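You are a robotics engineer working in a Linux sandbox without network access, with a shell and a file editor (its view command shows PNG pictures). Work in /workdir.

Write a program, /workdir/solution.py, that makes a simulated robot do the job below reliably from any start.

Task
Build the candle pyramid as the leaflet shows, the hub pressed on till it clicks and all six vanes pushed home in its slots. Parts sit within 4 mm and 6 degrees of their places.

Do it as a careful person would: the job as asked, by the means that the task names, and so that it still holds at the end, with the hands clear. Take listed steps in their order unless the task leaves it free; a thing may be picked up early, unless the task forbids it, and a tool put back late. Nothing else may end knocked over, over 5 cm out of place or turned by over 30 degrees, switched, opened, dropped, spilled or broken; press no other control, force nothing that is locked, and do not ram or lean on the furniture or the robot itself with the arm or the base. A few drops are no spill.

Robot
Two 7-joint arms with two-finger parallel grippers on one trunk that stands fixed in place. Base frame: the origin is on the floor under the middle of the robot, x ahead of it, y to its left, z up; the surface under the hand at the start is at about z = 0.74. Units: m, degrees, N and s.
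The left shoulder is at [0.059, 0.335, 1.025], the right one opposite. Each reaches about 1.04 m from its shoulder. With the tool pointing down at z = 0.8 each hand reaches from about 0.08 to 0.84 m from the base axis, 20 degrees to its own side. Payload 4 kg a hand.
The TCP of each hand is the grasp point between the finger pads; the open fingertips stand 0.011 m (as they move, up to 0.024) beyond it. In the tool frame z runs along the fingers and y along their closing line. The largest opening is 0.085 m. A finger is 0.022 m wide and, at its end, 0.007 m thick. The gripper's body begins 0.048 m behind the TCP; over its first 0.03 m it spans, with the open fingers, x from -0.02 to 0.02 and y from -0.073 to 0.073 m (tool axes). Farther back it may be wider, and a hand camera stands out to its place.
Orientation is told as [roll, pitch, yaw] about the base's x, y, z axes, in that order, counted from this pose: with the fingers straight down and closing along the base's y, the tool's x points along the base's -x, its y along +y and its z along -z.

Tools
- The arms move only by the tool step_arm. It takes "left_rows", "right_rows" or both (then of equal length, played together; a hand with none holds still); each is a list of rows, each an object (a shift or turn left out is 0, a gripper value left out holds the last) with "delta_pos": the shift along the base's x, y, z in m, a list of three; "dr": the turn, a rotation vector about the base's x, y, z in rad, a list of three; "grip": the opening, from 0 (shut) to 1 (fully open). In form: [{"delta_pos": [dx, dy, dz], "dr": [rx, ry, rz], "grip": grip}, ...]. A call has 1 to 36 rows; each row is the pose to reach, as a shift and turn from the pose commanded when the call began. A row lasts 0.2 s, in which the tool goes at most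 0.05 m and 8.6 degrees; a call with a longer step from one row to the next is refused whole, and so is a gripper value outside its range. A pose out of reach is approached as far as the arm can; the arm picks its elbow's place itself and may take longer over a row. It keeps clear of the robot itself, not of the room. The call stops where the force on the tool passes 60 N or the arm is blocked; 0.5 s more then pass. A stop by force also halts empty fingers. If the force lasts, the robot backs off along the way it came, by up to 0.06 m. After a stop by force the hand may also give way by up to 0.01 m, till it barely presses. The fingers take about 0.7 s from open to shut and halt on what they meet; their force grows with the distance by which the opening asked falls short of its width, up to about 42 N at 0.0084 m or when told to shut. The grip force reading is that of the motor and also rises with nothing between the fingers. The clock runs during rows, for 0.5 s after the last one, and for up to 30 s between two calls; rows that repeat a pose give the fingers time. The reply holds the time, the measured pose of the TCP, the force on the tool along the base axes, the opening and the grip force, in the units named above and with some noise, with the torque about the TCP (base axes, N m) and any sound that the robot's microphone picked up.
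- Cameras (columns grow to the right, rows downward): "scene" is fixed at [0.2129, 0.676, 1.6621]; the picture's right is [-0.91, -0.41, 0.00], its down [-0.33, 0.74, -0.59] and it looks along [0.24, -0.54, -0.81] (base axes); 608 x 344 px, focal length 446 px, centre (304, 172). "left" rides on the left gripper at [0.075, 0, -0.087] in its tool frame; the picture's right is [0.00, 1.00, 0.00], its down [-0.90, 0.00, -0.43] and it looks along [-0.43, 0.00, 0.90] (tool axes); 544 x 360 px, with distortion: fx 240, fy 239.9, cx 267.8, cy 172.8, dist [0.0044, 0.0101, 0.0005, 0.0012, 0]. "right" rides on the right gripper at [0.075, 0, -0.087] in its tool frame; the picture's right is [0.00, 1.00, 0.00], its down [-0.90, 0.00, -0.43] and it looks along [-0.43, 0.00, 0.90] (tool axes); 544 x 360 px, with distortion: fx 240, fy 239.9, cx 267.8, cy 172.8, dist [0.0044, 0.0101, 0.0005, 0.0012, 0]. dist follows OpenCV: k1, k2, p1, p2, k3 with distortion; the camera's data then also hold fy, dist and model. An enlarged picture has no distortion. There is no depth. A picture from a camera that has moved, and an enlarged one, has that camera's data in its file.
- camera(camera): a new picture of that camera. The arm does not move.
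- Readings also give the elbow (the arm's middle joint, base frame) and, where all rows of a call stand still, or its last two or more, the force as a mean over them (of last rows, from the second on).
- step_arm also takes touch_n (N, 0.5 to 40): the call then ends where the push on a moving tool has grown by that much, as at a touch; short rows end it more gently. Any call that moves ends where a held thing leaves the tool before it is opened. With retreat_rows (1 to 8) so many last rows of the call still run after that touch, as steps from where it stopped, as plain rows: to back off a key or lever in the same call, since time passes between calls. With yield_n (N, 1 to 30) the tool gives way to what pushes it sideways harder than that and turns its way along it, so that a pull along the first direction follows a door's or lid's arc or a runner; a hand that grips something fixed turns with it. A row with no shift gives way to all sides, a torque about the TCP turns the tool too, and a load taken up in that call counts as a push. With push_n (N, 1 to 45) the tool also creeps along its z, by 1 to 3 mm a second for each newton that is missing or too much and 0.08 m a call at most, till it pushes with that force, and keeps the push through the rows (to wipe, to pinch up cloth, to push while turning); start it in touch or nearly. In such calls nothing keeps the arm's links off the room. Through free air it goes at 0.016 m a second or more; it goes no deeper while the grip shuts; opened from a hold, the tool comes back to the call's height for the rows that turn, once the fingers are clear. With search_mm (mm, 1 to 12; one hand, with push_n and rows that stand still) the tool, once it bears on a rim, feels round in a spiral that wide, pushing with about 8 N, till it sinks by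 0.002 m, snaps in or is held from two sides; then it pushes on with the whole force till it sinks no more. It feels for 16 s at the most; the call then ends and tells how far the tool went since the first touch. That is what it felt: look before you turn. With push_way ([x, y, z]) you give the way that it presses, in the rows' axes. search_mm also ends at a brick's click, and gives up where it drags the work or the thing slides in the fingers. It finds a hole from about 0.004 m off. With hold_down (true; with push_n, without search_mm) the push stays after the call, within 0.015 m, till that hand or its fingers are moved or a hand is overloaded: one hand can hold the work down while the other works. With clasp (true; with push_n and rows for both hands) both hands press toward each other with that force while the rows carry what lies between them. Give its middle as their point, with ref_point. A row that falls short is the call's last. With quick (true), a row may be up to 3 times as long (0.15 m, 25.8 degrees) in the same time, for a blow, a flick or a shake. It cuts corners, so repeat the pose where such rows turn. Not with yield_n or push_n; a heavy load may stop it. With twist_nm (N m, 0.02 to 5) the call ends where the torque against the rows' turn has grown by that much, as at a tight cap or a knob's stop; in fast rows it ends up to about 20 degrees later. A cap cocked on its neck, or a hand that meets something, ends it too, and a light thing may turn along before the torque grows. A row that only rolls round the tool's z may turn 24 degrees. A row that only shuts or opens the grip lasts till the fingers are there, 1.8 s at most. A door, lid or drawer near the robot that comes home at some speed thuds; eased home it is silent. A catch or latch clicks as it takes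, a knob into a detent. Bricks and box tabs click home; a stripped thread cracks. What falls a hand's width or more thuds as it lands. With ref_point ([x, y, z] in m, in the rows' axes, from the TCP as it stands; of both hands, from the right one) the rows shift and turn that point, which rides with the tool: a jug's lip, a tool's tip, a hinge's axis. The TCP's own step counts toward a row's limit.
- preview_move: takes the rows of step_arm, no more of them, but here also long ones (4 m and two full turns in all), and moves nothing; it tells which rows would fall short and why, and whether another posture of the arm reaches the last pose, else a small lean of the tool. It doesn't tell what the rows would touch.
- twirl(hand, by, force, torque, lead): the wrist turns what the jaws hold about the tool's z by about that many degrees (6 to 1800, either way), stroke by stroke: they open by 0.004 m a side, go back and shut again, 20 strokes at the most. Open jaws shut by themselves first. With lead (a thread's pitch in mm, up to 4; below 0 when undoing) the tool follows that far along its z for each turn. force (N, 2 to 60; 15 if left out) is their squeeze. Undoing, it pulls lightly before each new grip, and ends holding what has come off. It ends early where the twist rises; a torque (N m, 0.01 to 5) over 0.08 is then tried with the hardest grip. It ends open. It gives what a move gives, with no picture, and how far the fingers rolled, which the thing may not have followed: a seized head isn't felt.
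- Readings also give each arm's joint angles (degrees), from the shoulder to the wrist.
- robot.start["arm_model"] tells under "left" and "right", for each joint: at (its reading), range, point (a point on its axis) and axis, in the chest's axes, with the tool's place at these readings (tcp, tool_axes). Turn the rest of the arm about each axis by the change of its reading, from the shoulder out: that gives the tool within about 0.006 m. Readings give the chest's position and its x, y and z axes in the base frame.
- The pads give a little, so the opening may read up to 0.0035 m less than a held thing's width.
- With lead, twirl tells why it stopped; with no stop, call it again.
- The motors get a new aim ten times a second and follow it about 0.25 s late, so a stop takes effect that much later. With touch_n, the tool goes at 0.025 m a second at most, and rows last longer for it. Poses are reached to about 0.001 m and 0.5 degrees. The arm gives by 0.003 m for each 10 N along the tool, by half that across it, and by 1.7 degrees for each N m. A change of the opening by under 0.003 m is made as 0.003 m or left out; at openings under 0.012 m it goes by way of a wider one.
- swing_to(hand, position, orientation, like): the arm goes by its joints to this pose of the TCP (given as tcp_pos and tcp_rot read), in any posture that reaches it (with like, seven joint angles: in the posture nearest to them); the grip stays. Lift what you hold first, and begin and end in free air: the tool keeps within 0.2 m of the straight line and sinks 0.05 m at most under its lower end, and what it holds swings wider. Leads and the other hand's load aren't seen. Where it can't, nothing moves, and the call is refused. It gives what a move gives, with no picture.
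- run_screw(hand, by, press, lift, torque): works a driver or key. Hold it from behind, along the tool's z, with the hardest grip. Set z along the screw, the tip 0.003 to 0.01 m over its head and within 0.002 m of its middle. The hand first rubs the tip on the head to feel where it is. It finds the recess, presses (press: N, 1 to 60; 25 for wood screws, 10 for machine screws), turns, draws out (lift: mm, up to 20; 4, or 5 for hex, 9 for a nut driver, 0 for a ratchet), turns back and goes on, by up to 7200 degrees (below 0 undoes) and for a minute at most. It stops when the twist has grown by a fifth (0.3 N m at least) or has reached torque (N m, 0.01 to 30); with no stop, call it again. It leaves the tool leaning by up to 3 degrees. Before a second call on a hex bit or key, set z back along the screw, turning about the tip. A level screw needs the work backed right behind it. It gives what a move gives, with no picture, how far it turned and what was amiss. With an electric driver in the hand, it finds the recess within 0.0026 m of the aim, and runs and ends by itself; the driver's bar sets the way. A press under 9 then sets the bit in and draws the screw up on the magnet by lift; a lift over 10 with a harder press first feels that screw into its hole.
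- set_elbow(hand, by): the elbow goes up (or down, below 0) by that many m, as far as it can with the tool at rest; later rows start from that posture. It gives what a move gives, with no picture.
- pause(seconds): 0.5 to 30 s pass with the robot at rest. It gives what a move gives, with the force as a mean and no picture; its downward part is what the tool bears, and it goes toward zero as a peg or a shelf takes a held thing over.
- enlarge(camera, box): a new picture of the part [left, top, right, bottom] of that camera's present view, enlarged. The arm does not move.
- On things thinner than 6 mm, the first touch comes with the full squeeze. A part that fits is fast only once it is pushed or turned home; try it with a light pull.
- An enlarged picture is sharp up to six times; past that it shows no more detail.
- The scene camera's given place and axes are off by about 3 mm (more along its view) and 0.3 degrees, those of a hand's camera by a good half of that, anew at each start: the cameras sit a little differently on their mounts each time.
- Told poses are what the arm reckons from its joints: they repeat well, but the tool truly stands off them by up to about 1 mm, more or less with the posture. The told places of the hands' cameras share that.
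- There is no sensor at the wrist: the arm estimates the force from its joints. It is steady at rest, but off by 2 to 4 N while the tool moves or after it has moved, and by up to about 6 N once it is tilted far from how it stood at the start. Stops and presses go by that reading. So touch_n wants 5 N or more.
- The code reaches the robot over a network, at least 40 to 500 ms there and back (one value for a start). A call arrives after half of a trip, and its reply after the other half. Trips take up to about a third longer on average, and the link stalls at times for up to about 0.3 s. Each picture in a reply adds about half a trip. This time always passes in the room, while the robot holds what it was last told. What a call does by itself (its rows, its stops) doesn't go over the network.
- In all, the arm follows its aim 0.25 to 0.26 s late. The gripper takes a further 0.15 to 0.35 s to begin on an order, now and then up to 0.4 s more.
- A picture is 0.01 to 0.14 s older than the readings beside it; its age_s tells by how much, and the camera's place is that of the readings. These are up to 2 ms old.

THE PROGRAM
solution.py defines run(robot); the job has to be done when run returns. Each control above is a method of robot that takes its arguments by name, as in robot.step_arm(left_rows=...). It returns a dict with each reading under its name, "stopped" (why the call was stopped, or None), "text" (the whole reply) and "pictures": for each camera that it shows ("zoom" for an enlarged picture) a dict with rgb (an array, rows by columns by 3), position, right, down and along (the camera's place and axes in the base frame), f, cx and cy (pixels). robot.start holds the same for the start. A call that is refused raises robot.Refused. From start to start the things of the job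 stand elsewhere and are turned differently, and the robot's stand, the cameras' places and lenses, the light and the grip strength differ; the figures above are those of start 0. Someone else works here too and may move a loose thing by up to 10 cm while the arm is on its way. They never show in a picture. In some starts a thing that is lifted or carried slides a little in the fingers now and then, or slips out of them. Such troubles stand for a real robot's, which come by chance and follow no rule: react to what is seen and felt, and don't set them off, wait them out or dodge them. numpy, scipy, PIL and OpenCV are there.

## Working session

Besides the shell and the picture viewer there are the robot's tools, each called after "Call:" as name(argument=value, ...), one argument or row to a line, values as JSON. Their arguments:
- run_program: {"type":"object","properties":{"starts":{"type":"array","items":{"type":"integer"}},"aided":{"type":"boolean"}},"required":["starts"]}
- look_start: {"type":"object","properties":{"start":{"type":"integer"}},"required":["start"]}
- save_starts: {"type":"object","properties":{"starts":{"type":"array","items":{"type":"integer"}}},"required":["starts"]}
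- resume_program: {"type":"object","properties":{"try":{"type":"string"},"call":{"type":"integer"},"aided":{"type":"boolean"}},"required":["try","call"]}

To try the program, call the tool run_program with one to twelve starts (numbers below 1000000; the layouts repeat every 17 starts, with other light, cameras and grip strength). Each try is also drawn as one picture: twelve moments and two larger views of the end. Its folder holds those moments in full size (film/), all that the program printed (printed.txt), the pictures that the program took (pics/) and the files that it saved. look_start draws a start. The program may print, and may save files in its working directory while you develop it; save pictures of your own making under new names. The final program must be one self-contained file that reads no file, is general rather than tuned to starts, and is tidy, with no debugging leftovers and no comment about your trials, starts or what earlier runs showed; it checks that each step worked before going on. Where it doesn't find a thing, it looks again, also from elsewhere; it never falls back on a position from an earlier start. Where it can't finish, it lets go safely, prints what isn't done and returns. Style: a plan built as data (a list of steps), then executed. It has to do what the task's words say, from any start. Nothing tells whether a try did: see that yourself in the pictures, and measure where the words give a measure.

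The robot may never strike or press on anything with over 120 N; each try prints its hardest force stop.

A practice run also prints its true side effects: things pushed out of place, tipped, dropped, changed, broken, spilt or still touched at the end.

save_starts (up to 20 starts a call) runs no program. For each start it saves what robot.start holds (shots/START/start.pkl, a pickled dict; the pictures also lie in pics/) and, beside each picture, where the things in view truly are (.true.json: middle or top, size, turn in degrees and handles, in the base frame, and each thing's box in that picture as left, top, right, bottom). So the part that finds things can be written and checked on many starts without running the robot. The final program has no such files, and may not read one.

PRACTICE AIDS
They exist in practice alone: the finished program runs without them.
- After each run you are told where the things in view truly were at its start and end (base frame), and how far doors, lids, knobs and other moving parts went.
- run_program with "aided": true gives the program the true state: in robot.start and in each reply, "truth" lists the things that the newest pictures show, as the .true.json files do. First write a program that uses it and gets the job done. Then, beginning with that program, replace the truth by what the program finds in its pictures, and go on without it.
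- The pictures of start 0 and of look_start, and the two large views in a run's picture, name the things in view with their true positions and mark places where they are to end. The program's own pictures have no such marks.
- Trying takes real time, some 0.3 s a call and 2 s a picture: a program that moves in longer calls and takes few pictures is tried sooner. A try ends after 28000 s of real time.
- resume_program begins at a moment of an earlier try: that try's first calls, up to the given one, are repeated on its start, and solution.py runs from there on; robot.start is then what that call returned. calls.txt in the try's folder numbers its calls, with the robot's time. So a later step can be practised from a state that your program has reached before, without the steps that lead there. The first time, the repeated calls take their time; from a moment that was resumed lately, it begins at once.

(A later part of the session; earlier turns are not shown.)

```bash
cd /workdir && cat src/s5_arms.py src/s6_cell.py
```

```text
# ---------------------------------------------------------------- the arms and their paths

PARK_JOINTS = np.array([-20.0, 15.0, 0.0, 65.0, 0.0, 100.0, 80.0])
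FAR = 0.04
TRUNK = Shape([block("trunk", (-300, 160), (-450, 450), (0, 910))]
              + [Lathe("trunk", [(900, 65), (1100, 65)], (60, y)) for y in (-333, 333)])


def hand_spheres(opening):
    """Spheres (x, y, z, radius) that fill the hand, its camera and the wrist."""
    y, z = opening / 2 / MM, fingertip(opening) / MM
    knuckle = [np.interp(y, (0, 23, 43), values) for values in ((56, 62, 65), (-63, -72, -83))]
    half = [(x, y + 3.7, z - back, 3.7) for x in (-7.3, 0, 7.3) for back in (3.7, 11, 19, 27, 34)]
    half += [(x, y + 9.5, z - back, 4.6) for x in (-4, 4) for back in (11, 19, 27, 35)]
    for first, last, x, radius in (((y + 8, z - 45), (13, -62), 12, 8), ((y + 22, z - 46), knuckle, 6, 12)):
        half += [(side * x, *place, radius) for side in (-1, 1) for place in np.linspace(first, last, 3)]
    half += [(0, 46, -82, 15), (0, 18, -80, 27), (8, 9, -58, 13), (-8, 9, -58, 13), (58, 26, -148, 27)]
    middle = [(80, 0, -97, 27), (55, 0, -115, 21), (58, 0, -148, 27), (-42, 0, -92, 21), (-42, 0, -110, 21)]
    middle += [(0, 0, -back, np.interp(back, (170, 280), (42, 56))) for back in range(115, 320, 28)]
    return np.array(half + [(x, -y, z, r) for x, y, z, r in half] + middle) * MM


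def load_spheres(shape, grip):
    """Points of a held thing as spheres in the tool's frame."""
    points = np.r_[shape.surface(max(0.006, shape.reach / 9))[0], shape.corners[::8]]
    return np.c_[carry(grip, points), np.full(len(points), MM)]


def placed(poses, spheres):
    """The spheres at each of the poses."""
    centres = spheres[:, :3] @ poses[:, :3, :3].transpose(0, 2, 1) + poses[:, None, :3, 3]
    return np.concatenate([centres, np.broadcast_to(spheres[:, 3:], centres.shape[:2] + (1,))], axis=2)


def box_gaps(low, high, corners):
    """The distances of boxes from the box round the corners."""
    outside = np.maximum(corners.min(axis=0) - high, low - corners.max(axis=0)).clip(0)
    return np.sqrt(np.einsum("...k,...k", outside, outside))


def gaps(spheres, things):
    """For each set of spheres the least gap to the table, the walls and the things, up to FAR."""
    centres, radii = spheres[..., :3], spheres[..., 3]
    low, high = (centres - radii[..., None]).min(axis=1), (centres + radii[..., None]).max(axis=1)
    gap = np.min([low[:, 2] - TABLE, 0.92 - high[:, 0], 0.76 - high[:, 1], 0.76 + low[:, 1]], axis=0).clip(None, FAR)
    for thing in things:
        corners = thing.corners()
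        sets = np.flatnonzero(box_gaps(low, high, corners) < gap.clip(1e-6))
        if not len(sets):
            continue
        owner, member = np.nonzero(box_gaps(centres[sets], centres[sets], corners) - radii[sets] < gap[sets, None].clip(0))
        owner = sets[owner]
        local, radius = carry(inverse(thing.pose), centres[owner, member]), radii[owner, member]
        for solid in thing.shape.solids if len(owner) else ():
            bound = box_gaps(local, local, solid.corners)
            close = bound - radius < gap[owner]
            if close.any():
                distance = np.maximum(solid.distance(local[close]), np.where(bound[close] > 0, bound[close], -1))
                np.minimum.at(gap, owner[close], distance - radius[close])
    return gap


def swing_and_twist(pose):
    """A tool's orientation as a lean from straight down and a turn about itself."""
    swing = unit(np.cross(-UP, pose[:3, 2])) * np.radians(angle(-UP, pose[:3, 2]))
    return swing, heading((spin(-swing) @ pose @ FINGERS_DOWN)[:3, 0])


def path(start, goal, vias=(), winding=0, stride=0.04):
    """Poses from the start to the goal, two for each row. A via is a point and the share of the turn done there."""
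    (swing, twist), (last_swing, last_twist) = swing_and_twist(start), swing_and_twist(goal)
    lean, roll = last_swing - swing, wrapped(last_twist - twist) + 360 * winding
    stations, steps = [np.r_[start[:3, 3], 0], *vias, np.r_[goal[:3, 3], 1]], []
    for a, b in zip(stations, stations[1:]):
        turning = (abs(roll) + np.degrees(length(lean))) * (b[3] - a[3])
        rows = int(np.ceil(max(length(b[:3] - a[:3]) / stride, turning / (200 * stride), 1e-6)))
        steps += [np.linspace(a, b, 2 * rows + 1)[1:], [b, b]]
    steps = np.concatenate(steps[:-1])
    poses = spins(swing + steps[:, 3:] * lean) @ spins(np.radians(twist + steps[:, 3:] * roll) * UP) @ FINGERS_DOWN
    poses[:, :3, 3] = steps[:, :3]
    return poses


class Arm:
    """One arm: its kinematics, its latest readings, and what it holds at which pose in the tool's frame."""

    def __init__(self, start, side):
        model, chest = start["arm_model"][side], shift(*start["chest position"])
        chest[:3, :3] = Rotation.from_matrix(np.transpose(start["chest axes"])).as_matrix()
        tool = shift(*model["tcp"])
        tool[:3, :3] = Rotation.from_matrix(np.transpose(model["tool_axes"])).as_matrix()
        self.side, self.sign, self.tool = side, 1 if side == "left" else -1, chest @ tool
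        self.zero, self.limits = np.radians(model["at"]), np.radians(model["range"])
        self.points, self.axes = carry(chest, model["point"]), unit(model["axis"]) @ chest[:3, :3].T
        self.twists = np.zeros((7, 4, 4))
        self.twists[:, :3, :3] = np.cross(np.eye(3), self.axes[:, None])
        self.twists[:, :3, 3] = np.cross(self.points, self.axes)
        self.park = self.posture(np.radians(PARK_JOINTS))[0]
        self.held, self.grip, self.width, self.camera_error = None, np.eye(4), 0.0, np.eye(4)
        self.read(start)
        self.lens = start["pictures"][side]
        self.mount = inverse(self.pose) @ camera_pose(self.lens)

    def read(self, reply):
        rotation = Rotation.from_euler("xyz", reply[self.side + "_tcp_rot"], degrees=True).as_rotvec()
        self.pose = moved(FINGERS_DOWN, reply[self.side + "_tcp_pos"], rotation)
        self.joints = np.radians(reply[self.side + "_joint angles"])
        self.opening = float(np.clip(reply[self.side + "_gripper_width"], 0, WIDEST))
        self.force = np.array(reply[self.side + "_ft_force"])
        if self.held:
            self.held.pose = self.pose @ self.grip

    def posture(self, joints):
        """The tool's pose, and a point and the direction of each joint's axis."""
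        change = (joints - self.zero)[:, None, None]
        links = np.eye(4) + np.sin(change) * self.twists + (1 - np.cos(change)) * (self.twists @ self.twists)
        for k in range(1, 7):
            links[k] = links[k - 1] @ links[k]
        points = (links[:, :3, :3] @ self.points[..., None])[..., 0] + links[:, :3, 3]
        return links[6] @ self.tool, points, (links[:, :3, :3] @ self.axes[..., None])[..., 0]

    def follow(self, joints, poses):
        """The last joint angles and the links' spheres along a path, or None where the arm cannot follow it."""
        tool, points, axes = self.posture(joints)
        low, high = np.minimum(self.limits[:, 0] + 0.09, joints), np.maximum(self.limits[:, 1] - 0.09, joints)
        track = []
        for pose in poses:
            turning = pose[:3, :3] @ tool[:3, :3].T
            error = np.concatenate([pose[:3, 3] - tool[:3, 3], (turning - turning.T)[[2, 0, 1], [1, 2, 0]] / 2])
            lever = tool[:3, 3] - points
            slopes = np.hstack([axes[:, [1, 2, 0]] * lever[:, [2, 0, 1]] - axes[:, [2, 0, 1]] * lever[:, [1, 2, 0]], axes])
            joints = joints + slopes @ np.linalg.solve(slopes.T @ slopes + 1e-5 * np.eye(6), error)
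            tool, points, axes = self.posture(joints)
            if (joints < low - 0.01).any() or (joints > high + 0.01).any() or length(pose[:3, 3] - tool[:3, 3]) > 0.01:
                return None
            track.append(points)
        return joints, self.link_spheres(np.array(track))

    @staticmethod
    def link_spheres(points):
        """Generous spheres round the upper arm and the forearm, for each set of joint points."""
        centres = np.concatenate([np.linspace(points[:, 2], points[:, 3], 4, axis=1),
                                  np.linspace(points[:, 3], points[:, 5], 6, axis=1)], axis=1)
        return np.concatenate([centres, np.full(centres.shape[:2] + (1,), 0.065)], axis=2)

    def outline(self, opening=None):
        """The spheres of the hand and of what it holds, in the tool's frame."""
        hand = hand_spheres(self.opening if opening is None else opening)
        return np.r_[hand, load_spheres(self.held.shape, self.grip)] if self.held else hand

    def body_at(self, pose, joints):
        """The spheres of the whole arm."""
        links = self.link_spheres(self.posture(joints)[1][None])
        return np.concatenate([placed(pose[None], self.outline()), links], axis=1)[0]

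    def body(self):
        return self.body_at(self.pose, self.joints)

    def strain(self, poses):
        """How awkward tool poses are for this arm with its elbow up: 0 is easy, above 3 hardly possible."""
        shoulder, elbow, wrist = self.points[[1, 3, 5]]
        upper, fore, along = length(elbow - shoulder), length(wrist - elbow), poses[:, :3, 2]
        wrists = poses[:, :3, 3] - along * length(self.tool[:3, 3] - wrist)
        out, reach = unit(wrists - shoulder), np.linalg.norm(wrists - shoulder, axis=1, keepdims=True)
        cosine = np.clip((upper ** 2 + reach ** 2 - fore ** 2) / (2 * upper * reach), -1, 1)
        elbows = shoulder + upper * (cosine * out + np.sqrt(1 - cosine ** 2) * unit(UP - out * out[:, 2:]))
        forearm = unit(wrists - elbows)
        bend = np.degrees(np.arccos(np.clip(np.sum(forearm * along, axis=1), -1, 1)))
        roll = np.degrees(np.arctan2(np.sum(forearm * poses[:, :3, 1], axis=1), np.sum(forearm * poses[:, :3, 0], axis=1)))
        return (((reach[:, 0] - 0.5) / 0.2) ** 6 + ((bend - 65) / 42) ** 6 + np.exp(-((180 - np.abs(roll)) / 20) ** 2) * 3
                + (np.maximum(0.1 - self.sign * wrists[:, 1], 0) / 0.3) ** 2 + 0.5 * (1 + along[:, 2]))


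class Route:
    """A path that an arm can follow, the joint angles at its end, and its cost."""

    def __init__(self, poses, joints, cost):
        self.poses, self.joints, self.cost = poses, joints, cost


def between_bodies(spheres, body):
    """For each set of spheres the least gap to another body of spheres, up to twice FAR."""
    gap = np.full(len(spheres), 2 * FAR)
    reach = np.r_[body[:, :3] - body[:, 3:], body[:, :3] + body[:, 3:]]
    owner, member = np.nonzero(box_gaps(spheres[..., :3], spheres[..., :3], reach) - spheres[..., 3] < 2 * FAR)
    near = spheres[owner, member]
    np.minimum.at(gap, owner, (cdist(body[:, :3], near[:, :3]) - body[:, 3:]).min(axis=0) - near[:, 3])
    return gap


def find_route(arm, start, joints, goal, outline, things, other):
    """The best of some paths that keep the arm and its load off the things and off the other arm's body."""
    things, other = [*things, Thing("trunk", np.eye(4), TRUNK)], other[other[:, 3] > 0.004]

    def room(poses):
        spheres = placed(poses, outline)
        return np.minimum(gaps(spheres, things), between_bodies(spheres[:, ::-2], other) - 0.01)

    a, b, ends, ways = start[:3, 3], goal[:3, 3], room(np.array([start, goal])), [[]]
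    for level in np.arange(max(a[2], b[2]), max(a[2], b[2], 1.2) + 0.05, 0.045):
        first, last = np.r_[a[:2], level, 0], np.r_[b[:2], level, 1]
        inner = np.r_[0.38, (a[1] + b[1]) / 2 + 0.08 * arm.sign, level, 0.5]
        ways += [[first, last], [first, inner, last], [first, inner * [1, 1, 1, 0], inner * [1, 1, 1, 2], last]]
    roll = wrapped(swing_and_twist(goal)[1] - swing_and_twist(start)[1])
    paths = [path(start, goal, vias, winding) for winding in (0, -np.sign(roll)) for vias in ways]
    best, failures = None, 0
    for poses in sorted(paths, key=len):
        if failures > 14 or (best and best.cost < 0.01 * len(poses)):
            break
        steps = np.linalg.norm(np.diff(poses[:, :3], axis=0, prepend=start[None, :3]) * [0.1, 0.1, 0.1, 1], axis=(1, 2))
        gone = np.cumsum(steps)
        needed = np.minimum(np.minimum(ends[0] + 0.1 * gone, ends[1] + 0.1 * (gone[-1] - gone)) - 0.004, 0.012)
        gap = room(poses)
        cost = 0.01 * len(poses) + 0.06 * np.sum((1 - gap / FAR) ** 2)
        if (gap < needed).any() or (best and cost >= best.cost):
            continue
        followed = arm.follow(joints, poses)
        if followed and gaps(followed[1], things[:-1]).min() > 0.005 and between_bodies(followed[1], other).min() > 0.01:
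            best = Route(poses, followed[0], cost)
        else:
            failures += 1
    return best


# ---------------------------------------------------------------- moving and looking

# Places of the left camera for a look over the whole table (x, y, z, yaw, lean); the right one mirrors them.
SURVEY = [(0.48, 0.55, 1.22, 90, 25), (0.48, 0.2, 1.22, 90, 25), (0.54, 0.25, 1.2, 30, 5), (0.33, 0.22, 1.22, 0, 5)]
# Yaw and lean of the looks at the base from which the cameras' errors on their mounts are found.
CALIBRATION = [(0, 0), (90, 35), (120, 0), (240, 0)]
FURNITURE = ("leaflet", "post tray", "vane tray", "base")
SEEN = 0.2


def leaning(yaw, lean):
    """The tool's orientation at that yaw, with the fingers leant toward the camera's side."""
    return turn("z", yaw) @ FINGERS_DOWN @ turn("y", lean)


def backed(pose, distance):
    """The tool drawn back along its fingers."""
    return pose @ shift(0, 0, -distance)


class Cell:
    """The two arms, and the things on the table as far as they have been seen."""

    def __init__(self, robot):
        self.robot = robot
        self.arms = [Arm(robot.start, side) for side in ("left", "right")]
        self.things, self.gains = [], {}

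    def call(self, name, **arguments):
        try:
            reply = getattr(self.robot, name)(**arguments)
        except self.robot.Refused as refusal:
            raise Trouble(f"{name} was refused: {refusal}") from None
        for arm in self.arms:
            if arm.side + "_tcp_pos" in reply:
                arm.read(reply)
        return reply

    def other(self, arm):
        return self.arms[arm is self.arms[0]]

    def first(self, kind):
        return next(thing for thing in self.things if thing.kind == kind)

    def without(self, *things):
        return [thing for thing in self.things if thing not in things]

    def relocate(self, thing, pose):
        """Moves a thing in the model, with all that it carries."""
        change, thing.pose = pose @ inverse(thing.pose), pose
        for rider in self.things:
            if rider.host is thing:
                self.relocate(rider, change @ rider.pose)

    # ---- moving

    def step(self, moves, **options):
        """One call of rows, given as poses for each arm that moves."""
        rows = {arm.side + "_rows": [dict(zip(("delta_pos", "dr"), np.array(between(arm.pose, pose)).tolist()))
                                     for pose in poses] for arm, poses in moves.items()}
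        return self.call("step_arm", **rows, **options)

    def play(self, arm, poses):
        """Follows a path through free air."""
        poses = [*poses[1::2], poses[-1]]
        for first in range(0, len(poses), 21):
            chunk = poses[first:first + 21]
            stop = self.step({arm: chunk})["stopped"]
            by, rotation = between(arm.pose, chunk[-1])
            if stop or length(by) > 0.008 or length(rotation) > 0.06:
                raise Trouble(f"the {arm.side} hand did not get through: {stop}")

    def slide(self, arm, goal, stride=0.015, **options):
        """Goes straight to a pose nearby, and tells whether something stopped the hand."""
        return bool(self.step({arm: [*path(arm.pose, goal, stride=stride)[1::2], goal]}, **options)["stopped"])

    def route(self, arm, goal):
        return find_route(arm, arm.pose, arm.joints, goal, arm.outline(), self.without(arm.held), self.other(arm).body())

    def travel(self, arm, goal):
        route = self.route(arm, goal)
        if not route:
            raise Trouble(f"the {arm.side} hand finds no free way")
        self.play(arm, route.poses)

    def set_fingers(self, arm, opening):
        self.call("step_arm", **{arm.side + "_rows": [{"grip": float(min(opening / WIDEST, 1))}]})

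    def park(self, arm):
        """Takes the hand out of the way, and the arm back to a posture that leaves all joints room."""
        if length(arm.pose[:3, 3] - arm.park[:3, 3]) > 0.01:
            goals = [arm.park, moved(arm.pose, arm.park[:3, 3] - arm.pose[:3, 3]), moved(arm.pose, UP * (1.12 - arm.pose[2, 3]))]
            route = next(filter(None, (self.route(arm, goal) for goal in goals)), None)
            if not route:
                raise Trouble(f"the {arm.side} hand finds no way out")
            self.play(arm, route.poses)
        if np.abs(np.degrees(arm.joints) - PARK_JOINTS).max() > 25:
            self.swing_home(arm)

    def swing_home(self, arm):
        angles = Rotation.from_matrix((arm.park @ FINGERS_DOWN)[:3, :3]).as_euler("xyz", degrees=True)
        self.call("swing_to", hand=arm.side, position=arm.park[:3, 3].tolist(), orientation=angles.tolist(),
                  like=PARK_JOINTS.tolist())

    # ---- looking

    def look(self, arm, points=None):
        """A picture of the hand's camera, enlarged round the points."""
        size = np.array(arm.lens["rgb"].shape[1::-1])
        low, high = np.zeros(2), size
        if points is not None:
            local = carry(inverse(arm.pose @ arm.mount), points)
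            pixels = np.clip([arm.lens["cx"], arm.lens["cy"]] + arm.lens["f"] * local[:, :2] / local[:, 2:].clip(0.02), 0, size)
            span = size * np.clip(np.max((np.ptp(pixels, axis=0) + 24) / size), 1 / 6, 1)
            low = np.clip((pixels.min(axis=0) + pixels.max(axis=0) - span) / 2, 0, size - span)
            high = low + span
        reply = self.call("enlarge", camera=arm.side, box=[int(round(edge)) for edge in (*low, *high)])
        return View(reply["pictures"]["zoom"], arm.side, arm.camera_error, arm.pose, arm.opening)

    def aimed(self, arm, target, distance, yaw, lean):
        """The tool's pose from which the camera sees the target clear of the fingers."""
        camera = leaning(yaw, lean) @ arm.mount
        return moved(leaning(yaw, lean), target - distance * unit(camera[:3, 2] - 0.3 * camera[:3, 1]) - camera[:3, 3])

    def look_round(self, thing, margin):
        """Two close views of a thing from different sides."""
        middle, others, views = thing.middle(), self.without(thing), []
        arm = min((arm for arm in self.arms if not arm.held), key=lambda arm: length(arm.points[1] - middle))
        self.park(self.other(arm))
        distances = np.array([0.17, 0.24, 0.32]) + thing.shape.reach
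        poses = np.array([self.aimed(arm, middle, *setting)
                          for setting in itertools.product(distances, range(0, 360, 30), (-25, -5, 45))])
        eyes = (poses @ arm.mount)[:, :3, 3]
        spots = carry(thing.pose, thing.shape.surface(thing.shape.reach / 3)[0])
        fixed = (arm.strain(poses) + 5 * np.linalg.norm(eyes - middle, axis=1)
                 + 100 * (gaps(placed(poses, arm.outline()), self.things) < 0.025))
        for k in np.argsort(fixed)[:60]:
            fixed[k] += 4 * hidden(spots, eyes[k], others).mean()
        for _ in range(2):
            costs = fixed + [length(between(arm.pose, pose)[1]) / 3 for pose in poses]
            for view in views:
                costs += 8 * (unit(eyes - middle) @ unit(view.camera[:3, 3] - middle) - 0.75).clip(0) / 0.25
            route = next(filter(None, (self.route(arm, poses[k]) for k in np.argsort(costs)[:12])), None)
            if not route:
                raise Trouble(f"no camera gets near the {thing.kind}")
            self.play(arm, route.poses)
            views.append(self.look(arm, np.concatenate([thing.corners() + offset for offset in np.r_[np.eye(3), -np.eye(3)] * margin])))
        return views

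    def overview(self):
        """Wide views of the whole table by each hand that is free."""
        views = []
        for arm in self.arms:
            self.park(arm)
        for arm in self.arms:
            if not arm.held:
                self.set_fingers(arm, WIDEST)
                own = []
                for x, y, z, yaw, lean in SURVEY:
                    pose = leaning(arm.sign * yaw, lean)
                    route = self.route(arm, moved(pose, [x, arm.sign * y, z] - (pose @ arm.mount)[:3, 3]))
                    if route:
                        self.play(arm, route.poses)
                        own.append(self.look(arm))
                self.park(arm)
                self.gains.setdefault(arm.side, white_balance(own))
                views += own
        return views

    def measure(self, thing, views, loose, reach=0.005):
        """Fits a thing anew, and tells whether it was there."""
        match = fit(thing.shape, thing.pose, views, loose, self.without(thing), reach)
        if match.quality >= SEEN:
            self.relocate(thing, match.pose)
        return match.quality >= SEEN

    def spot(self, kind, views):
        """Adds the likeliest thing of a kind that the views show and that is not known yet."""
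        guesses = search(kind, views, self.gains, self.things)
        if not guesses:
            raise Trouble(f"no {kind} is to be seen")
        thing = Thing(kind, guesses[0][0])
        if kind in FURNITURE:
            fits = [fit(thing.shape, pose, views, freedom([4, 4, 0.5], [0.1, 0.1, 2], pose), self.things, 0.012)
                    for pose, _ in guesses[:6]]
            thing.pose = max(fits, key=lambda match: match.quality).pose
        thing.sure = kind in FURNITURE
        self.things.append(thing)
        self.things += [Thing(name, thing.pose @ pose, host=thing) for name, pose in KEPT.get(kind, ())]
        return thing

    def inspect(self, thing):
        """Finds out from close by how a loose thing lies. One that is not there is struck from the model."""
        views, others = self.look_round(thing, 0.02), self.without(thing)
        guesses = [pose for pose, _ in search(thing.kind, views, self.gains, others)]
        match = guesses and identify(thing.kind, guesses, views, others)
        if not match or match.quality < SEEN:
            self.things.remove(thing)
            raise Trouble(f"the {thing.kind} is not where it was")
        thing.pose, thing.sure = match.pose, True

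    def calibrate(self, views):
        """Finds each camera's error on its mount from looks at the base, and corrects the views for it."""
        base, looks = self.first("base"), {}
        for arm in self.arms:
            looks[arm.side] = []
            for yaw, lean in CALIBRATION:
                route = self.route(arm, self.aimed(arm, base.middle(), 0.38, arm.sign * yaw, lean))
                if route:
                    self.play(arm, route.poses)
                    looks[arm.side].append(self.look(arm, base.corners()))
            self.park(arm)
        base.pose, errors = mounting_errors(base.pose, looks)
        for arm in self.arms:
            arm.camera_error = errors[arm.side]
        for view in views:
            view.camera = view.told @ errors[view.side]

    def survey(self):
        """Finds all that is on the table."""
        for arm in self.arms:
            self.slide(arm, moved(arm.pose, UP * max(1.08 - arm.pose[2, 3], 0)), stride=0.04)
            self.swing_home(arm)
        views, self.things = self.overview(), []
        for kind in (*FURNITURE, "hub", "turntable", "tree", "skep"):
            self.spot(kind, views)
        self.calibrate(views)
        for thing in self.things:
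            if thing.kind in KEPT:
                self.measure(thing, views, freedom([2, 2, 0.5], [0.1, 0.1, 1], thing.pose))
```

```bash
cd /workdir && cat src/s7_job.py dev/wrap.py build.py dev/dbg.py dev/fake.py dev/ov.py dev/r1.py dev/refine.py dev/lib.py
```

```text
# ---------------------------------------------------------------- grasps and seats

Grasp = collections.namedtuple("Grasp", "pose width cost")
Step = collections.namedtuple("Step", "kind host seats depth force")


def along_axis(height, width, depth, leans, cost=0.0):
    """Grasps across a round part at a height of its axis, which lies that deep beyond the TCP."""
    return [Grasp(backed(shift(0, 0, height * MM) @ leaning(0, lean), depth * MM), width * MM, cost + abs(lean) / 45)
            for lean in leans]


def by_faces(x, y, slope, cost=0.0):
    """A grasp of a vane by its faces, from its wide end's side and with the camera toward the tang."""
    pose = shift(x * MM, y * MM, 0) @ turn("z", -slope) @ turn("x", -90) @ FINGERS_DOWN
    return Grasp(backed(pose, 5 * MM), 3 * MM, cost)


SLANTS = (-75, -60, -45, -30, -15, 0, 15, 30, 45, 60, 75)
GRASPS = {
    "turntable": along_axis(165, 6, 10, (0, -20, 20)) + along_axis(120, 6, 14, (-60, -45, 45, 60), 1),
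    "tree": along_axis(49, 32, 10, SLANTS),
    "skep": along_axis(22, 28, 14, SLANTS[2:-2]) + along_axis(22, 28, 17, (-75, -60, 60, 75)),
    "post": along_axis(144, 17, 5, (0,)) + along_axis(110, 14, 21, (-60, 60, 75, 90), 1),
    "candle": along_axis(48, 14, 10, (0, -12, -24, 12)) + along_axis(50, 14, 22, (-75, -60, 60, 75), 1),
    "cross": [Grasp(backed(shift(0, 0, 5.5 * MM) @ leaning(45, 0), depth * MM), 44 * MM, cost)
              for depth, cost in ((13, 0), (18, 1))],
    "hub": along_axis(35.5, 16, 14, (0,)) + along_axis(38, 16, 16, (-60, -45, 45, 60), 1),
    "vane": [by_faces(82, 11, 50), by_faces(82, 11, 40, 0.5), by_faces(82, 11, 60, 0.5)],
}

ROUND = [turn("z", yaw) for yaw in range(0, 360, 15)]


def both_ends(poses, height):
    return poses + [pose @ shift(0, 0, height * MM) @ turn("x", 180) for pose in poses]


# The turns that leave the grasped place of a part as it was.
SYMMETRIES = {"post": both_ends(ROUND, POST_LENGTH), "cross": both_ends(ROUND[::6], CROSS_TOP),
              "vane": both_ends(ROUND[:1], 0)}


def round_seats(radius, count, first, height):
    return [shift(x * MM, y * MM, height * MM) for x, y in ring(radius, count, first)]


POST_FOOT = POST_SOCKET_TOP - TENON
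FIGURE_SEATS = round_seats(FIGURE_CIRCLE, 2, 0, FIGURE_SOCKET_TOP - PEG)

# The leaflet's steps: the part, what takes it, its seats there, how deep it goes in, and the push that sends it home.
PLAN = [
    Step("turntable", "base", round_seats(0, 1, 0, BEARING_TOP - DISC_LOW), DISC_LOW * MM, 10),
    Step("tree", "turntable", FIGURE_SEATS, PEG * MM, 10),
    Step("skep", "turntable", FIGURE_SEATS, PEG * MM, 10),
    *4 * [Step("post", "base", round_seats(POST_CIRCLE, 4, 0, POST_FOOT), TENON * MM, 15)],
    Step("cross", "base", round_seats(0, 1, 0, POST_FOOT + POST_LENGTH - TENON), 48 * MM, 15),
    *4 * [Step("candle", "base", round_seats(CUP_CIRCLE, 4, 45, 18), 16 * MM, 10)],
    Step("hub", "turntable", round_seats(0, 1, 0, SHAFT_TOP - 16), 16 * MM, 40),
]

APPROACH, LIFT, HOVER = 0.07, 0.035, 0.02
ROOM_TO_GRASP, ROOM_TO_LET_GO = 0.018, 0.01


def cheapest_clear(arm, tools, costs, openings, ways_out, things):
    """Yields the indices and costs of tool poses at which the hand is clear, as well as on its ways out."""
    costs = costs + arm.strain(tools)
    order = [k for k in np.argsort(costs) if costs[k] < 12]
    for first in range(0, len(order), 60):
        batch = order[first:first + 60]
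        spheres = np.concatenate([placed(np.array([tools[k], *ways_out(k)]), hand_spheres(openings[k])) for k in batch])
        gap = gaps(spheres, things).reshape(len(batch), -1).min(axis=1)
        found = sorted(zip(costs[batch] + 2 * (1 - gap / 0.008).clip(0), batch, gap))
        yield from ((k, cost) for cost, k, room in found if room > 0.0005)


class Builder(Cell):
    """Picks the parts up and builds them in."""

    def free_seats(self, step):
        host = self.first(step.host)
        taken = [thing.pose[:3, 3] for thing in self.things if thing.built and thing.host is host and thing.kind != "turntable"]
        return [seat for seat in step.seats if all(length((host.pose @ seat)[:3, 3] - place) > 0.008 for place in taken)]

    def placements(self, arm, step, part, grasp):
        """Yields the seats, with their costs, at which the hand is clear while it holds the part so."""
        turns = {"turntable": ROUND[::6], "hub": ROUND[::4]}.get(step.kind) or SYMMETRIES.get(step.kind, ROUND)
        seats = np.array([seat @ own for seat in self.free_seats(step) for own in turns])
        tools = self.first(step.host).pose @ seats @ grasp.pose

        def ways_out(k):
            return [moved(tools[k], UP * (step.depth + HOVER) * share) for share in (0.5, 1)] + [
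                backed(tools[k], APPROACH * share) for share in (0.3, 0.6, 1)]

        openings = np.full(len(tools), grasp.width + ROOM_TO_LET_GO)
        for k, cost in cheapest_clear(arm, tools, np.zeros(len(tools)), openings, ways_out, self.without(part)):
            yield seats[k], cost

    def way_to_seat(self, arm, step, part, grasp, start, joints, other):
        """The seat for a part held so, and the route to the pose in front of it."""
        outline = np.r_[hand_spheres(grasp.width), load_spheres(part.shape, inverse(grasp.pose))]
        for seat, cost in itertools.islice(self.placements(arm, step, part, grasp), 6):
            tool = self.first(step.host).pose @ seat @ grasp.pose
            hover = moved(tool, UP * (step.depth + HOVER))
            route = find_route(arm, start, joints, hover, outline, self.without(part), other)
            if route and self.can_follow(arm, route.joints, [hover, tool, backed(tool, APPROACH)]):
                return seat, route, cost + route.cost
        return None

    def can_follow(self, arm, joints, corners):
        """The joint angles after straight moves from corner to corner, if the arm can make them."""
        followed = arm.follow(joints, np.concatenate([path(a, b) for a, b in zip(corners, corners[1:])]))
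        return followed if followed and gaps(followed[1], self.things).min() > 0 else None

    def pick_plans(self, arm, step, parts):
        """Yields ways to grasp one of the parts from which it can also be built in."""
        turns, options = SYMMETRIES.get(step.kind, ROUND), []
        for grasp in GRASPS[step.kind]:
            _, cost = next(self.placements(arm, step, parts[0], grasp), (None, 20))
            options += [(part, grasp._replace(pose=own @ grasp.pose), grasp.cost + cost) for part in parts for own in turns]
        tools = np.array([part.pose @ grasp.pose for part, grasp, _ in options])
        openings = [grasp.width + ROOM_TO_GRASP for _, grasp, _ in options]
        parked = self.other(arm).body_at(self.other(arm).park, np.radians(PARK_JOINTS))

        def ways_out(k):
            return [backed(tools[k], APPROACH * share) for share in (0.3, 0.6, 1)] + [moved(tools[k], UP * LIFT)]

        found = cheapest_clear(arm, tools, np.array([cost for *_, cost in options]), openings, ways_out, self.things)
        for k, cost in itertools.islice(found, 12):
            (part, grasp, _), near, lifted = options[k], backed(tools[k], APPROACH), moved(tools[k], UP * LIFT)
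            route = find_route(arm, arm.pose, arm.joints, near, hand_spheres(openings[k]), self.things, parked)
            after = route and self.can_follow(arm, route.joints, [near, tools[k], lifted])
            onward = after and self.way_to_seat(arm, step, part, grasp, lifted, after[0], parked)
            if onward:
                yield cost + route.cost + onward[2], arm, part, grasp

    def fetch(self, step):
        """Picks up a part for the step, and returns the arm that holds it."""
        parts = [thing for thing in self.things if thing.kind == step.kind and not thing.built]
        parts = parts or [self.spot(step.kind, self.overview())]
        for part in parts:
            if not part.sure:
                self.inspect(part)
        plans = [plan for arm in self.arms for plan in itertools.islice(self.pick_plans(arm, step, parts), 2)]
        if not plans:
            raise Trouble(f"no grasp of the {step.kind} is free")
        _, arm, part, grasp = min(plans, key=lambda plan: plan[0])
        self.park(self.other(arm))
        self.grasp(arm, part, grasp)
        self.slide(arm, moved(arm.pose, UP * LIFT), stride=0.008)
        self.check_hold(arm)
        return arm

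    def grasp(self, arm, part, grasp):
        self.set_fingers(arm, grasp.width + ROOM_TO_GRASP)
        self.travel(arm, backed(part.pose @ grasp.pose, APPROACH))
        loose = freedom([2.5, 2.5, 1], [2, 2, 2], shift(*part.middle()))
        if not self.measure(part, [self.look(arm, part.corners())], loose, 0.007):
            part.sure = False
            raise Trouble(f"the {part.kind} is not where it was")
        tool = part.pose @ grasp.pose
        self.slide(arm, backed(tool, 0.6 * APPROACH))
        if self.slide(arm, tool, touch_n=10) and length(arm.pose[:3, 3] - tool[:3, 3]) > 0.003:
            part.sure = False
            raise Trouble(f"something is in the way of the fingers at the {part.kind}")
        self.set_fingers(arm, 0)
        arm.held, arm.grip, arm.width, part.host = part, inverse(grasp.pose), grasp.width, None
        self.check_hold(arm)

    def check_hold(self, arm):
        if not max(arm.width - 0.006, 0.0012) < arm.opening < arm.width + 0.005:
            part, arm.held = arm.held, None
            self.things.remove(part)
            raise Trouble(f"the {part.kind} is not in the fingers")

    def sight(self, arm, host, seat):
        """Measures the held part and what takes it in one picture."""
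        part, place = arm.held, host.pose @ seat
        around = carry(place, [(x, y, 0.01) for x, y in ring(0.04 if part.shape.reach < 0.05 else 0.08, 8)])
        views = [self.look(arm, np.r_[part.corners(), around])]
        in_hand = freedom([2.5, 0.5, 2.5], [1.5, 4, 2], backed(arm.pose, -0.012))
        if not self.measure(part, views, in_hand, 0.007):
            raise Trouble(f"the {part.kind} is not seen in the fingers")
        arm.grip = inverse(arm.pose) @ part.pose
        if not self.measure(host, views, self.play_of(host)):
            raise Trouble(f"the {host.kind} is not where it was")

    @staticmethod
    def play_of(host):
        if host.kind == "base":
            return freedom([2, 2, 0.5], [0.1, 0.1, 1], host.pose)
        return freedom([1, 1, 0.5], [2, 2, 5], host.pose)

    def true_up(self, host):
        """Measures how the turntable leans and how it is turned."""
        views = self.look_round(host, 0.005)
        match = fit_turned(host.kind, host.pose, views, lambda pose: freedom([1, 1, 1], [2, 2, 5], pose), self.without(host), 0.008)
        if match.quality < SEEN:
            raise Trouble(f"the {host.kind} is not where it was")
        self.relocate(host, match.pose)

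    def build_in(self, arm, step):
        part, host = arm.held, self.first(step.host)
        way = self.way_to_seat(arm, step, part, Grasp(inverse(arm.grip), arm.width, 0), arm.pose, arm.joints,
                               self.other(arm).body())
        if not way:
            raise Trouble(f"there is no free way for the {part.kind}")
        seat = way[0]
        self.play(arm, way[1].poses)
        self.check_hold(arm)
        self.sight(arm, host, seat)
        tool = host.pose @ seat @ inverse(arm.grip)
        out = host.pose[:3, 2]
        if step.kind == "cross":
            tip = carry(self.first("turntable").pose, UP * SHAFT_TOP * MM)
            over = moved(tool, tip - (host.pose @ seat)[:3, 3] * [1, 1, 0] - UP * min(carry(host.pose @ seat, part.shape.corners)[:, 2]))
            self.slide(arm, moved(over, UP * 0.005))
            self.slide(arm, moved(over, -UP * 0.012), touch_n=8)
            self.slide(arm, moved(tool, out * 0.02), touch_n=8)
        else:
            self.slide(arm, moved(tool, out * (step.depth + 0.004)))
        self.slide(arm, moved(tool, -out * 0.008), stride=0.003, touch_n=8)
        note("touch", part.kind, (arm.pose[:3, 3] - tool[:3, 3]) / MM)
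        self.step({arm: [arm.pose] * 8}, push_n=step.force, push_way=(-out).tolist())
        note("pushed", part.kind, (arm.pose[:3, 3] - tool[:3, 3]) / MM)
        self.sight(arm, host, seat)
        note("held at", show(inverse(host.pose @ seat) @ part.pose))
        self.set_fingers(arm, arm.width + ROOM_TO_LET_GO)
        arm.held = None
        self.slide(arm, backed(arm.pose, APPROACH))
        self.measure(part, [self.look(arm, part.corners())], freedom([1, 1, 2], [2, 2, 2], part.pose))
        note("left at", show(inverse(host.pose @ seat) @ part.pose))
        part.host, part.built = host, True

    def carry_out(self, step):
        if step.host == "turntable" or step.kind == "cross":
            self.true_up(self.first("turntable"))
        self.build_in(self.fetch(step), step)


def run(robot):
    builder = Builder(robot)
    builder.survey()
    for step in PLAN:
        builder.carry_out(step)


# ================= dev wrapper
import pickle, time, os, traceback
np.set_printoptions(precision=2, suppress=True, linewidth=200)
_T0 = time.process_time(); _S = dict(calls=0, t=0.0, views=0, fits=[], robot=None)
def note(*a):
    with open('log.txt', 'a') as f: print(f"[{_S['calls']} {_S['t']:.0f}s c{time.process_time()-_T0:.0f}]", *a, file=f)
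def show(T): return f"{T[:3,3]*1000} tilt {angle(T[:3,2],UP):.1f}@{heading(T[:3,2]):.0f} yaw {heading(T[:3,0]):.1f}"
def _kind(shape): return next((k for k, v in SHAPES.items() if v is shape), '?')
_call = Cell.call
def _logged_call(self, name, **a):
    _S['calls'] += 1
    r = _call(self, name, **a); _S['t'] = r.get('time', _S['t']); _S['last'] = {**_S['last'], **r}
    if name != 'enlarge':
        sides = [s for s in ('left', 'right') if s + '_rows' in a or a.get('hand') == s]
        opts = {k: v for k, v in a.items() if not k.endswith('_rows') and k not in ('position', 'orientation', 'like', 'push_way')}
        snd = [l for l in r['text'].splitlines() if any(w in l.lower() for w in ('sound', 'click', 'thud', 'heard', 'felt', 'search'))]
        for s in sides:
            rows = a.get(s + '_rows', [])
            note('.', name, s, len(rows), rows[0].get('grip', '') if rows else '', opts or '', r[s + '_tcp_pos'], r[s + '_tcp_rot'], 'F', r[s + '_ft_force'], 'w', r[s + '_gripper_width'], 'q', np.round(r[s + '_joint angles']).astype(int), (r['stopped'] or '')[:90], *snd)
    return r
Cell.call = _logged_call
_look = Cell.look
def _logged_look(self, arm, points=None):
    v = _look(self, arm, points); v.n = _S['calls']; v.truth = _S['last'].get('truth'); return v
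Cell.look = _logged_look
def _keep(tag, kind, start, m, views, others):
    by, ro = between(start, m.pose); c = SHAPES[kind].middle
    note(tag, kind, 'q %.2f n %d' % (m.quality, m.count), 'views', [v.n for v in views], 'moved', (carry(m.pose, c) - carry(start, c)) * 1000, np.degrees(ro), '->', show(m.pose))
    _S['fits'].append(dict(tag=tag, kind=kind, start=start, pose=m.pose, q=m.quality, call=_S['calls'], others=[(t.kind, t.pose) for t in others if t.kind in SHAPES],
        views=[dict(n=v.n, side=v.side, camera=v.camera, told=v.told, f=v.f, centre=v.centre, tool=v.hand.pose, opening=v.opening) for v in views]))
_depth = [0]
def _wrapfit(name):
    f = globals()[name]
    def g(*a, **k):
        _depth[0] += 1
        try: m = f(*a, **k)
        finally: _depth[0] -= 1
        if not _depth[0]:
            if name == 'fit': _keep(name, _kind(a[0]), a[1], m, a[2], a[4] if len(a) > 4 else ())
            elif name == 'identify': _keep(name, a[0], a[1][0], m, a[2], a[3])
            elif name == 'fit_turned': _keep(name, a[0], a[1], m, a[2], a[4])
            else: note(name, show(m[0]), {s: np.r_[e[:3, 3] * 1000, np.degrees(between(np.eye(4), e)[1])] for s, e in m[1].items()})
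        return m
    globals()[name] = g
for _n in ('fit', 'identify', 'fit_turned', 'mounting_errors'): _wrapfit(_n)
_search = search
def search(kind, views, gains, known):
    r = _search(kind, views, gains, known); note('search', kind, len(r), *(['%.2f' % r[0][1], show(r[0][0])] if r else [])); return r
_Trouble_init = Trouble.__init__
def _trouble(self, *a): Exception.__init__(self, *a); note('TROUBLE', *a)
Trouble.__init__ = _trouble
def _state(b):
    ix = lambda t: b.things.index(t) if t in b.things else None
    return dict(start=_S['start'], gains=b.gains, call=_S['calls'], things=[dict(kind=t.kind, pose=t.pose, host=ix(t.host), built=t.built, sure=t.sure) for t in b.things],
                arms=[dict(held=ix(a.held), grip=a.grip, width=a.width, camera_error=a.camera_error) for a in b.arms], reading={k: v for k, v in _S['last'].items() if k not in ('pictures', 'truth')})
def _restore(b, st):
    b.gains = st['gains']; b.things = [Thing(t['kind'], t['pose']) for t in st['things']]
    for t, d in zip(b.things, st['things']): t.host, t.built, t.sure = None if d['host'] is None else b.things[d['host']], d['built'], d['sure']
    for a, d in zip(b.arms, st['arms']):
        a.held, a.grip, a.width, a.camera_error = None if d['held'] is None else b.things[d['held']], d['grip'], d['width'], d['camera_error']; a.read(st['reading'])
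_carry_out = Builder.carry_out
def _logged_step(self, step):
    pickle.dump(_state(self), open(f"state_{_S['calls']}.pkl", 'wb')); note('===== STEP', step.kind)
    if step.kind == STOP_AT: raise SystemExit
    return _carry_out(self, step)
Builder.carry_out = _logged_step
class _Proxy:
    def __init__(s, robot, start): s._r, s.start = robot, start
    def __getattr__(s, n): return getattr(s._r, n)
_run = run
def run(robot):
    global PLAN
    _S['start'] = _S['last'] = robot.start
    if RESUME:
        st = pickle.load(open(RESUME, 'rb')); _S['start'] = st['start']; _S['calls'] = st['call']; _S['last'] = st['reading']
        robot = _Proxy(robot, st['start']); Cell.survey = lambda self: _restore(self, st)
        if SKIP: PLAN = PLAN[sum(t['built'] for t in st['things']):]
    try: _run(robot)
    except SystemExit: pass
    except Exception: note(traceback.format_exc()); print(traceback.format_exc()[-400:])
    finally: pickle.dump(_S['fits'], open('fits.pkl', 'wb')); note('END')
"""build.py [final] [resume=PATH] [stop=KIND] [extra=FILE]"""
import sys,glob,os
a=dict(x.split('=') if '=' in x else (x,1) for x in sys.argv[1:])
s=''.join(open(f).read() for f in sorted(glob.glob('/workdir/src/s*.py')))
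if 'final' not in a:
    s+=f"\nRESUME={os.path.abspath(a['resume']) if 'resume' in a else None!r}\nSTOP_AT={a.get('stop')!r}\nSKIP=True\n"+open('/workdir/dev/wrap.py').read()
    if 'extra' in a: s+=open(a['extra']).read()
compile(s,'solution.py','exec'); open('/workdir/solution.py','w').write(s); print(len(s.splitlines()),'lines')
import fake
from fake import *
_fr=fake.find_route
def fr(arm,start,joints,goal,outline,things,other):
    t=time.time(); r=_fr(arm,start,joints,goal,outline,things,other)
    if not r:
        e=gaps(placed(np.array([start,goal]),outline),things)*1000
        print('  no route',arm.side,show(start@FINGERS_DOWN),'->',show(goal@FINGERS_DOWN),'ends',e,'strain',arm.strain(np.array([start,goal])),'%.1fs'%(time.time()-t))
    return r
fake.find_route=fr
os.chdir('/tmp/fake'); print(trial(pickle.load(open('/workdir/runs/'+sys.argv[1],'rb'))))
"""offline planner test: python3 fake.py STATE.pkl ... (vision is stubbed)"""
import sys,glob,os,pickle
src=''.join(open(f).read() for f in sorted(glob.glob('/workdir/src/s*.py')))+"\nRESUME=None\nSTOP_AT=None\nSKIP=True\n"+open('/workdir/dev/wrap.py').read()
open('/tmp/fake_src.py','w').write(src); exec(compile(src,'/tmp/fake_src.py','exec'))
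class Fake:
    class Refused(Exception): pass
    def __init__(s,st):
        s.start=st['start']; s.r=dict(st['reading']); s.arms={h:Arm(s.start,h) for h in('left','right')}; s.t=0; s.b=None
        for a in s.arms.values(): a.read(s.r)
    def reply(s,stop=None):
        for h,a in s.arms.items():
            s.r[h+'_tcp_pos']=a.pose[:3,3].round(4).tolist(); s.r[h+'_tcp_rot']=Rotation.from_matrix((a.pose@FINGERS_DOWN)[:3,:3]).as_euler('xyz',degrees=True).round(2).tolist()
            s.r[h+'_joint angles']=np.degrees(a.joints).tolist(); s.r[h+'_gripper_width']=a.opening
        return dict(s.r,stopped=stop,text='',time=s.t)
    def step_arm(s,touch_n=None,**k):
        stop=None
        for h,a in s.arms.items():
            rows=k.get(h+'_rows')
            if not rows: continue
            assert len(rows)<=36
            P=[moved(a.pose,np.array(r.get('delta_pos',[0,0,0.])),r.get('dr',[0,0,0])) for r in rows]
            for p,q in zip([a.pose]+P,P):
                by,ro=between(p,q); assert length(by)<=0.05 and length(ro)<=np.radians(8.6),(by,ro)
            s.t+=0.2*len(rows)+0.7
            if 'grip' in rows[0]:
                g=rows[0]['grip']; a.opening=g*WIDEST if g else s.b.closing
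            m=s.b.arms[h=='right']
            if touch_n and m.held is not None and hasattr(s.b,'fake_stop'): P=s.b.fake_stop(m,P)
            fine=[x for p,q in zip([a.pose]+P,P) for x in (blend(p,q,.5),q)]
            f=a.follow(a.joints,fine)
            if f is None: stop='cannot follow'
            else: a.joints,a.pose=f[0],P[-1]
        return s.reply(stop)
    def pause(s,seconds): s.t+=seconds; return s.reply()
    def swing_to(s,hand,position,orientation,like):
        a=s.arms[hand]; a.joints=np.radians(like); a.pose=a.posture(a.joints)[0]; s.t+=2; return s.reply()
class V: n=0
def fake_look(self,arm,points=None):
    v=V(); v.camera=arm.pose@arm.mount; _S['views']+=1; return v
Cell.look=fake_look
Cell.measure=lambda *a,**k:True
def _ins(self,thing): self.look_round(thing,0.02); thing.sure=True
Cell.inspect=_ins
Builder.true_up=lambda self,host:self.look_round(host,0.005)
_g=Builder.grasp
def _grasp(self,arm,part,grasp,*a,**k):
    self.closing=grasp.width; note('GRASP',arm.side,part.kind,show(part.pose),'tool',show(part.pose@grasp.pose@FINGERS_DOWN)); return _g(self,arm,part,grasp,*a,**k)
Builder.grasp=_grasp
def trial(st):
    _S.update(start=st['start'],last=st['reading'],calls=0,views=0); f=Fake(st); b=Builder(f); f.b=b; _restore(b,st); t0=time.time()
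    for i,step in enumerate(PLAN[sum(t.built for t in b.things):]):
        try: _carry_out(b,step)
        except Trouble as e: return f'FAIL {i} {step.kind}: {e}'
    return f'ok sim {f.t:.0f}s cpu {time.time()-t0:.0f}s calls {_S["calls"]} views {_S["views"]}'
if __name__=='__main__':
    files=[os.path.abspath(f) for f in sys.argv[1:]]
    os.makedirs('/tmp/fake',exist_ok=True); os.chdir('/tmp/fake')
    if os.path.exists('log.txt'): os.remove('log.txt')
    for f in files: print(f[-30:],trial(pickle.load(open(f,'rb'))),flush=True)
"""ov.py RUN [calls or kinds...]: overlays of logged fits -> pics/m.png"""
from lib import *
from PIL import Image
_ix={}
def pic_of(run,d):
    if run not in _ix:
        F=sorted(glob.glob(run+'/pics/*_zoom.json'),key=lambda f:int(os.path.basename(f).split('_')[0])); J=[json.load(open(f)) for f in F]
        _ix[run]=F,np.array([[*(np.array(j['position'])*1e4),j['f'],j['cx'],j['cy']] for j in J])
    F,A=_ix[run]; k=np.abs(A-[*(d['told'][:3,3]*1e4),d['f'],*(d['centre']+.5)]).sum(1).argmin()
    return np.array(Image.open(F[k][:-4]+'png').convert('RGB'))
def views_of(run,f):
    out=[]
    for d in f['views']:
        rgb=pic_of(run,d)
        T=d['told']; v=View(dict(rgb=rgb,position=T[:3,3],right=T[:3,0],down=T[:3,1],along=T[:3,2],f=d['f'],cx=d['centre'][0]+.5,cy=d['centre'][1]+.5),d['side'],np.eye(4),d['tool'],d['opening']); v.camera=d['camera']; v.n=d['n']; out.append(v)
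    return out
def fits(run): return pickle.load(open(run+'/fits.pkl','rb'))
def others_of(f): return [Thing(k,p) for k,p in f['others']]
if __name__=='__main__':
    run='/workdir/runs/'+sys.argv[1]; ims=[]; cols=3
    for f in fits(run):
        if (str(f['call']) in sys.argv[2:] or f['kind'] in sys.argv[2:]) and len(f['views'])<=4:
            for v in views_of(run,f):
                im=draw(v,[(SHAPES[f['kind']],f['pose'])],others_of(f)); cv2.putText(im,f"{v.n} {f['kind']} {f['q']:.2f}",(4,16),0,0.55,(255,255,255),2); ims.append(im)
    save(ims[:16],'/workdir/pics/m.png',3 if len(ims)<10 else 4)
from refine import *
from ov import *
def make(p):
    return Shape([Lathe("fir", [(p['lo'], p['R']), (p['hi'], p['R'])]),
         Lathe("steel", [(0, p['tip']), (p['ch'], p['r']), (p['top'] - p['ch'], p['r']), (p['top'], p['tip'])])]
        + [socket("fir", p['hi'], p['st'], p['sr'], p['mouth'], at) for at in ring(p['c'], 2)])
par=dict(lo=18,hi=24,R=49.7,r=3,tip=1.6,ch=2,top=208,st=33,sr=11,mouth=4.6,c=30)
sets=[]
for run in sys.argv[1:]:
  run='/workdir/runs/'+run
  for f in fits(run):
    if f['kind']=='turntable': sets.append(dict(pose=f['pose'],views=views_of(run,f),loose=lambda T:freedom([2,2,1],[2,2,3],T),others=others_of(f),reach=0.005))
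par=refine(make,par,['lo','hi','R','r','tip','st','sr','mouth','c'],sets,iters=6)
sh=make(par)
for S in sets: print([v.n for v in S['views']],show(S['pose']))
save([draw(v,[(sh,S['pose'])],S['others']) for S in sets[-6:] for v in S['views'][-1:]],'/workdir/pics/m.png',3)
"""generic shape-parameter refinement: residual = distance of image edge points to model edges (finite differences by nearest neighbour)"""
from lib import *
from scipy.spatial import cKDTree
def slopes_for(mk,par,names,pose,view,scan,eps=0.05):
    eye=carry(inverse(pose),view.camera[:3,3]); out=[]
    for sh in mk(par,names,eps):
        P,T,_=sh.edges(eye,0.0002); P=carry(pose,P); T=T@pose[:3,:3].T
        d,i=cKDTree(P).query(scan.points); dv=P[i]-scan.points
        t=T[i]; dv=dv-np.sum(dv*t,1)[:,None]*t
        g=np.sum(dv*scan.normals,1)/eps
        out.append(np.where((np.linalg.norm(dv,axis=1)<4e-3*eps),g,0))
    return np.array(out).T   # m per mm
def refine(make,par,names,sets,iters=4,reach=0.002,prior=1.5,verbose=True):
    """sets: list of dict(pose, views, loose(fn), others)"""
    par=dict(par); start=dict(par)
    for it in range(iters):
        shape=make(par); eps=0.1
        alts=[make({**par,n:par[n]+eps}) for n in names]
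        H=np.eye(len(names))/prior**2; g=np.array([start[n]-par[n] for n in names])/prior**2; Q=[]
        for S in sets:
            loose=S['loose'](S['pose'])
            m=fit(shape,S['pose'],S['views'],loose,S.get('others',()),reach=S.get('reach',0.003) if it==0 else 0.002); S['pose']=m.pose; Q.append(m.quality)
            scans=[Scan(v,shape,m.pose,S.get('others',()),reach) for v in S['views']]
            A=np.concatenate([slopes_for(lambda *a:alts,par,names,m.pose,v,s,eps) for v,s in zip(S['views'],scans) if len(s.step)])
            pts=np.concatenate([s.points for s in scans]); nr=np.concatenate([s.normals for s in scans])
            B=np.c_[nr,np.cross(pts,nr)]@loose
            mi,w,wd=edge_equations(scans,B,np.zeros(B.shape[1]),reach*(0.45 if it<iters/2 else 0.2))
            w=w/wd**2*min(1,200/len(w))
            BB=(B.T*w)@B+np.eye(B.shape[1]); AB=(A.T*w)@B
            H+=(A.T*w)@A-AB@np.linalg.solve(BB,AB.T); g+=A.T@(w*mi)-AB@np.linalg.solve(BB,B.T@(w*mi))
        d=np.linalg.solve(H,g)*1.3
        for n,x in zip(names,d): par[n]+=x
        if verbose: print(it,'q',round(np.mean(Q),3),' '.join(f'{n}={par[n]:.2f}' for n in names),flush=True)
    print('sd',' '.join(f'{n}={x:.2f}' for n,x in zip(names,np.sqrt(np.diag(np.linalg.inv(H))))))
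    return par
import glob,pickle,json,sys,time,os
sys.path.insert(0,'/workdir/dev')
_src=''.join(open(f).read() for f in sorted(glob.glob('/workdir/src/s*.py')))
open('/tmp/core_src.py','w').write(_src)
exec(compile(_src,'/tmp/core_src.py','exec'))
from meas import load,save,ortho
np.set_printoptions(precision=4,suppress=True,linewidth=170)
CAMERA = shift(0.075, 0, -0.087) @ turn('y', -25.5) @ turn('z', 90)
def pview(pic,opening=0.085,corr=np.eye(4)):
    v=View(pic,None,corr,np.eye(4),opening); v.hand.pose=v.told@inverse(CAMERA); return v
def draw(view,items,others=(),scale=1):
    im=cv2.resize(view.rgb,None,fx=scale,fy=scale,interpolation=cv2.INTER_CUBIC)
    for it in items:
        shape,pose=it[:2]
        s=Scan(view,shape,pose,[o for o in others if o.pose is not pose],0.0012)
        if not len(s.step): continue
        m,w,wd=edge_equations([s],np.zeros((len(s.step),1)),np.zeros(1),0.00017)
        for p,ok in zip(s.pixels,(w>0.08)&(abs(m)<2*wd)):
            cv2.circle(im,tuple(np.rint(((p+0.5)*scale-0.5)*16).astype(int)),16,(0,255,255) if ok else (255,0,255),-1,cv2.LINE_AA,4)
    return im
def show(T): return f"{T[:3,3]*1000} z={T[:3,2]} yaw={heading(T[:3,0]):.2f}"
def truth(s):
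    th={}
    for c in ['scene','left','right']:
        for t in json.load(open(f'/workdir/shots/{s}/pics/000_{c}.true.json'))['things']: th[(t['name'],tuple(t['centre']))]=t
    return list(th.values())
def dataset(s):
    f=f'/tmp/ds{s}.pkl'
    d=pickle.load(open(f'/workdir/runs/008_start{s}/data.pkl','rb')); tr=truth(s%17)
    b=[t for t in tr if t['name']=='pyramid base'][0]
    V={h:[pview(x[3]) for x in d if x[1]==h and x[0]=='cal'] for h in('left','right')}
    if not os.path.exists(f): pickle.dump(mounting_errors(upright(b['centre'][0],b['centre'][1],TABLE,b['yaw']),V),open(f,'wb'))
    T,E=pickle.load(open(f,'rb'))
    S=[]
    for x in d:
        if x[0]=='survey': v=pview(x[3],corr=E[x[1]]); v.side=x[1]; S.append(v)
    return T,E,S,tr
def vortho(v,T,ur,vr,res,grid=0.01,lab=2):
    c=dict(rgb=v.rgb,position=v.camera[:3,3],right=v.camera[:3,0],down=v.camera[:3,1],along=v.camera[:3,2],f=v.f,cx=v.centre[0]+.5,cy=v.centre[1]+.5)
    return ortho(c,T[:3,3],T[:3,0],T[:3,1],ur,vr,res,grid,lab)
```

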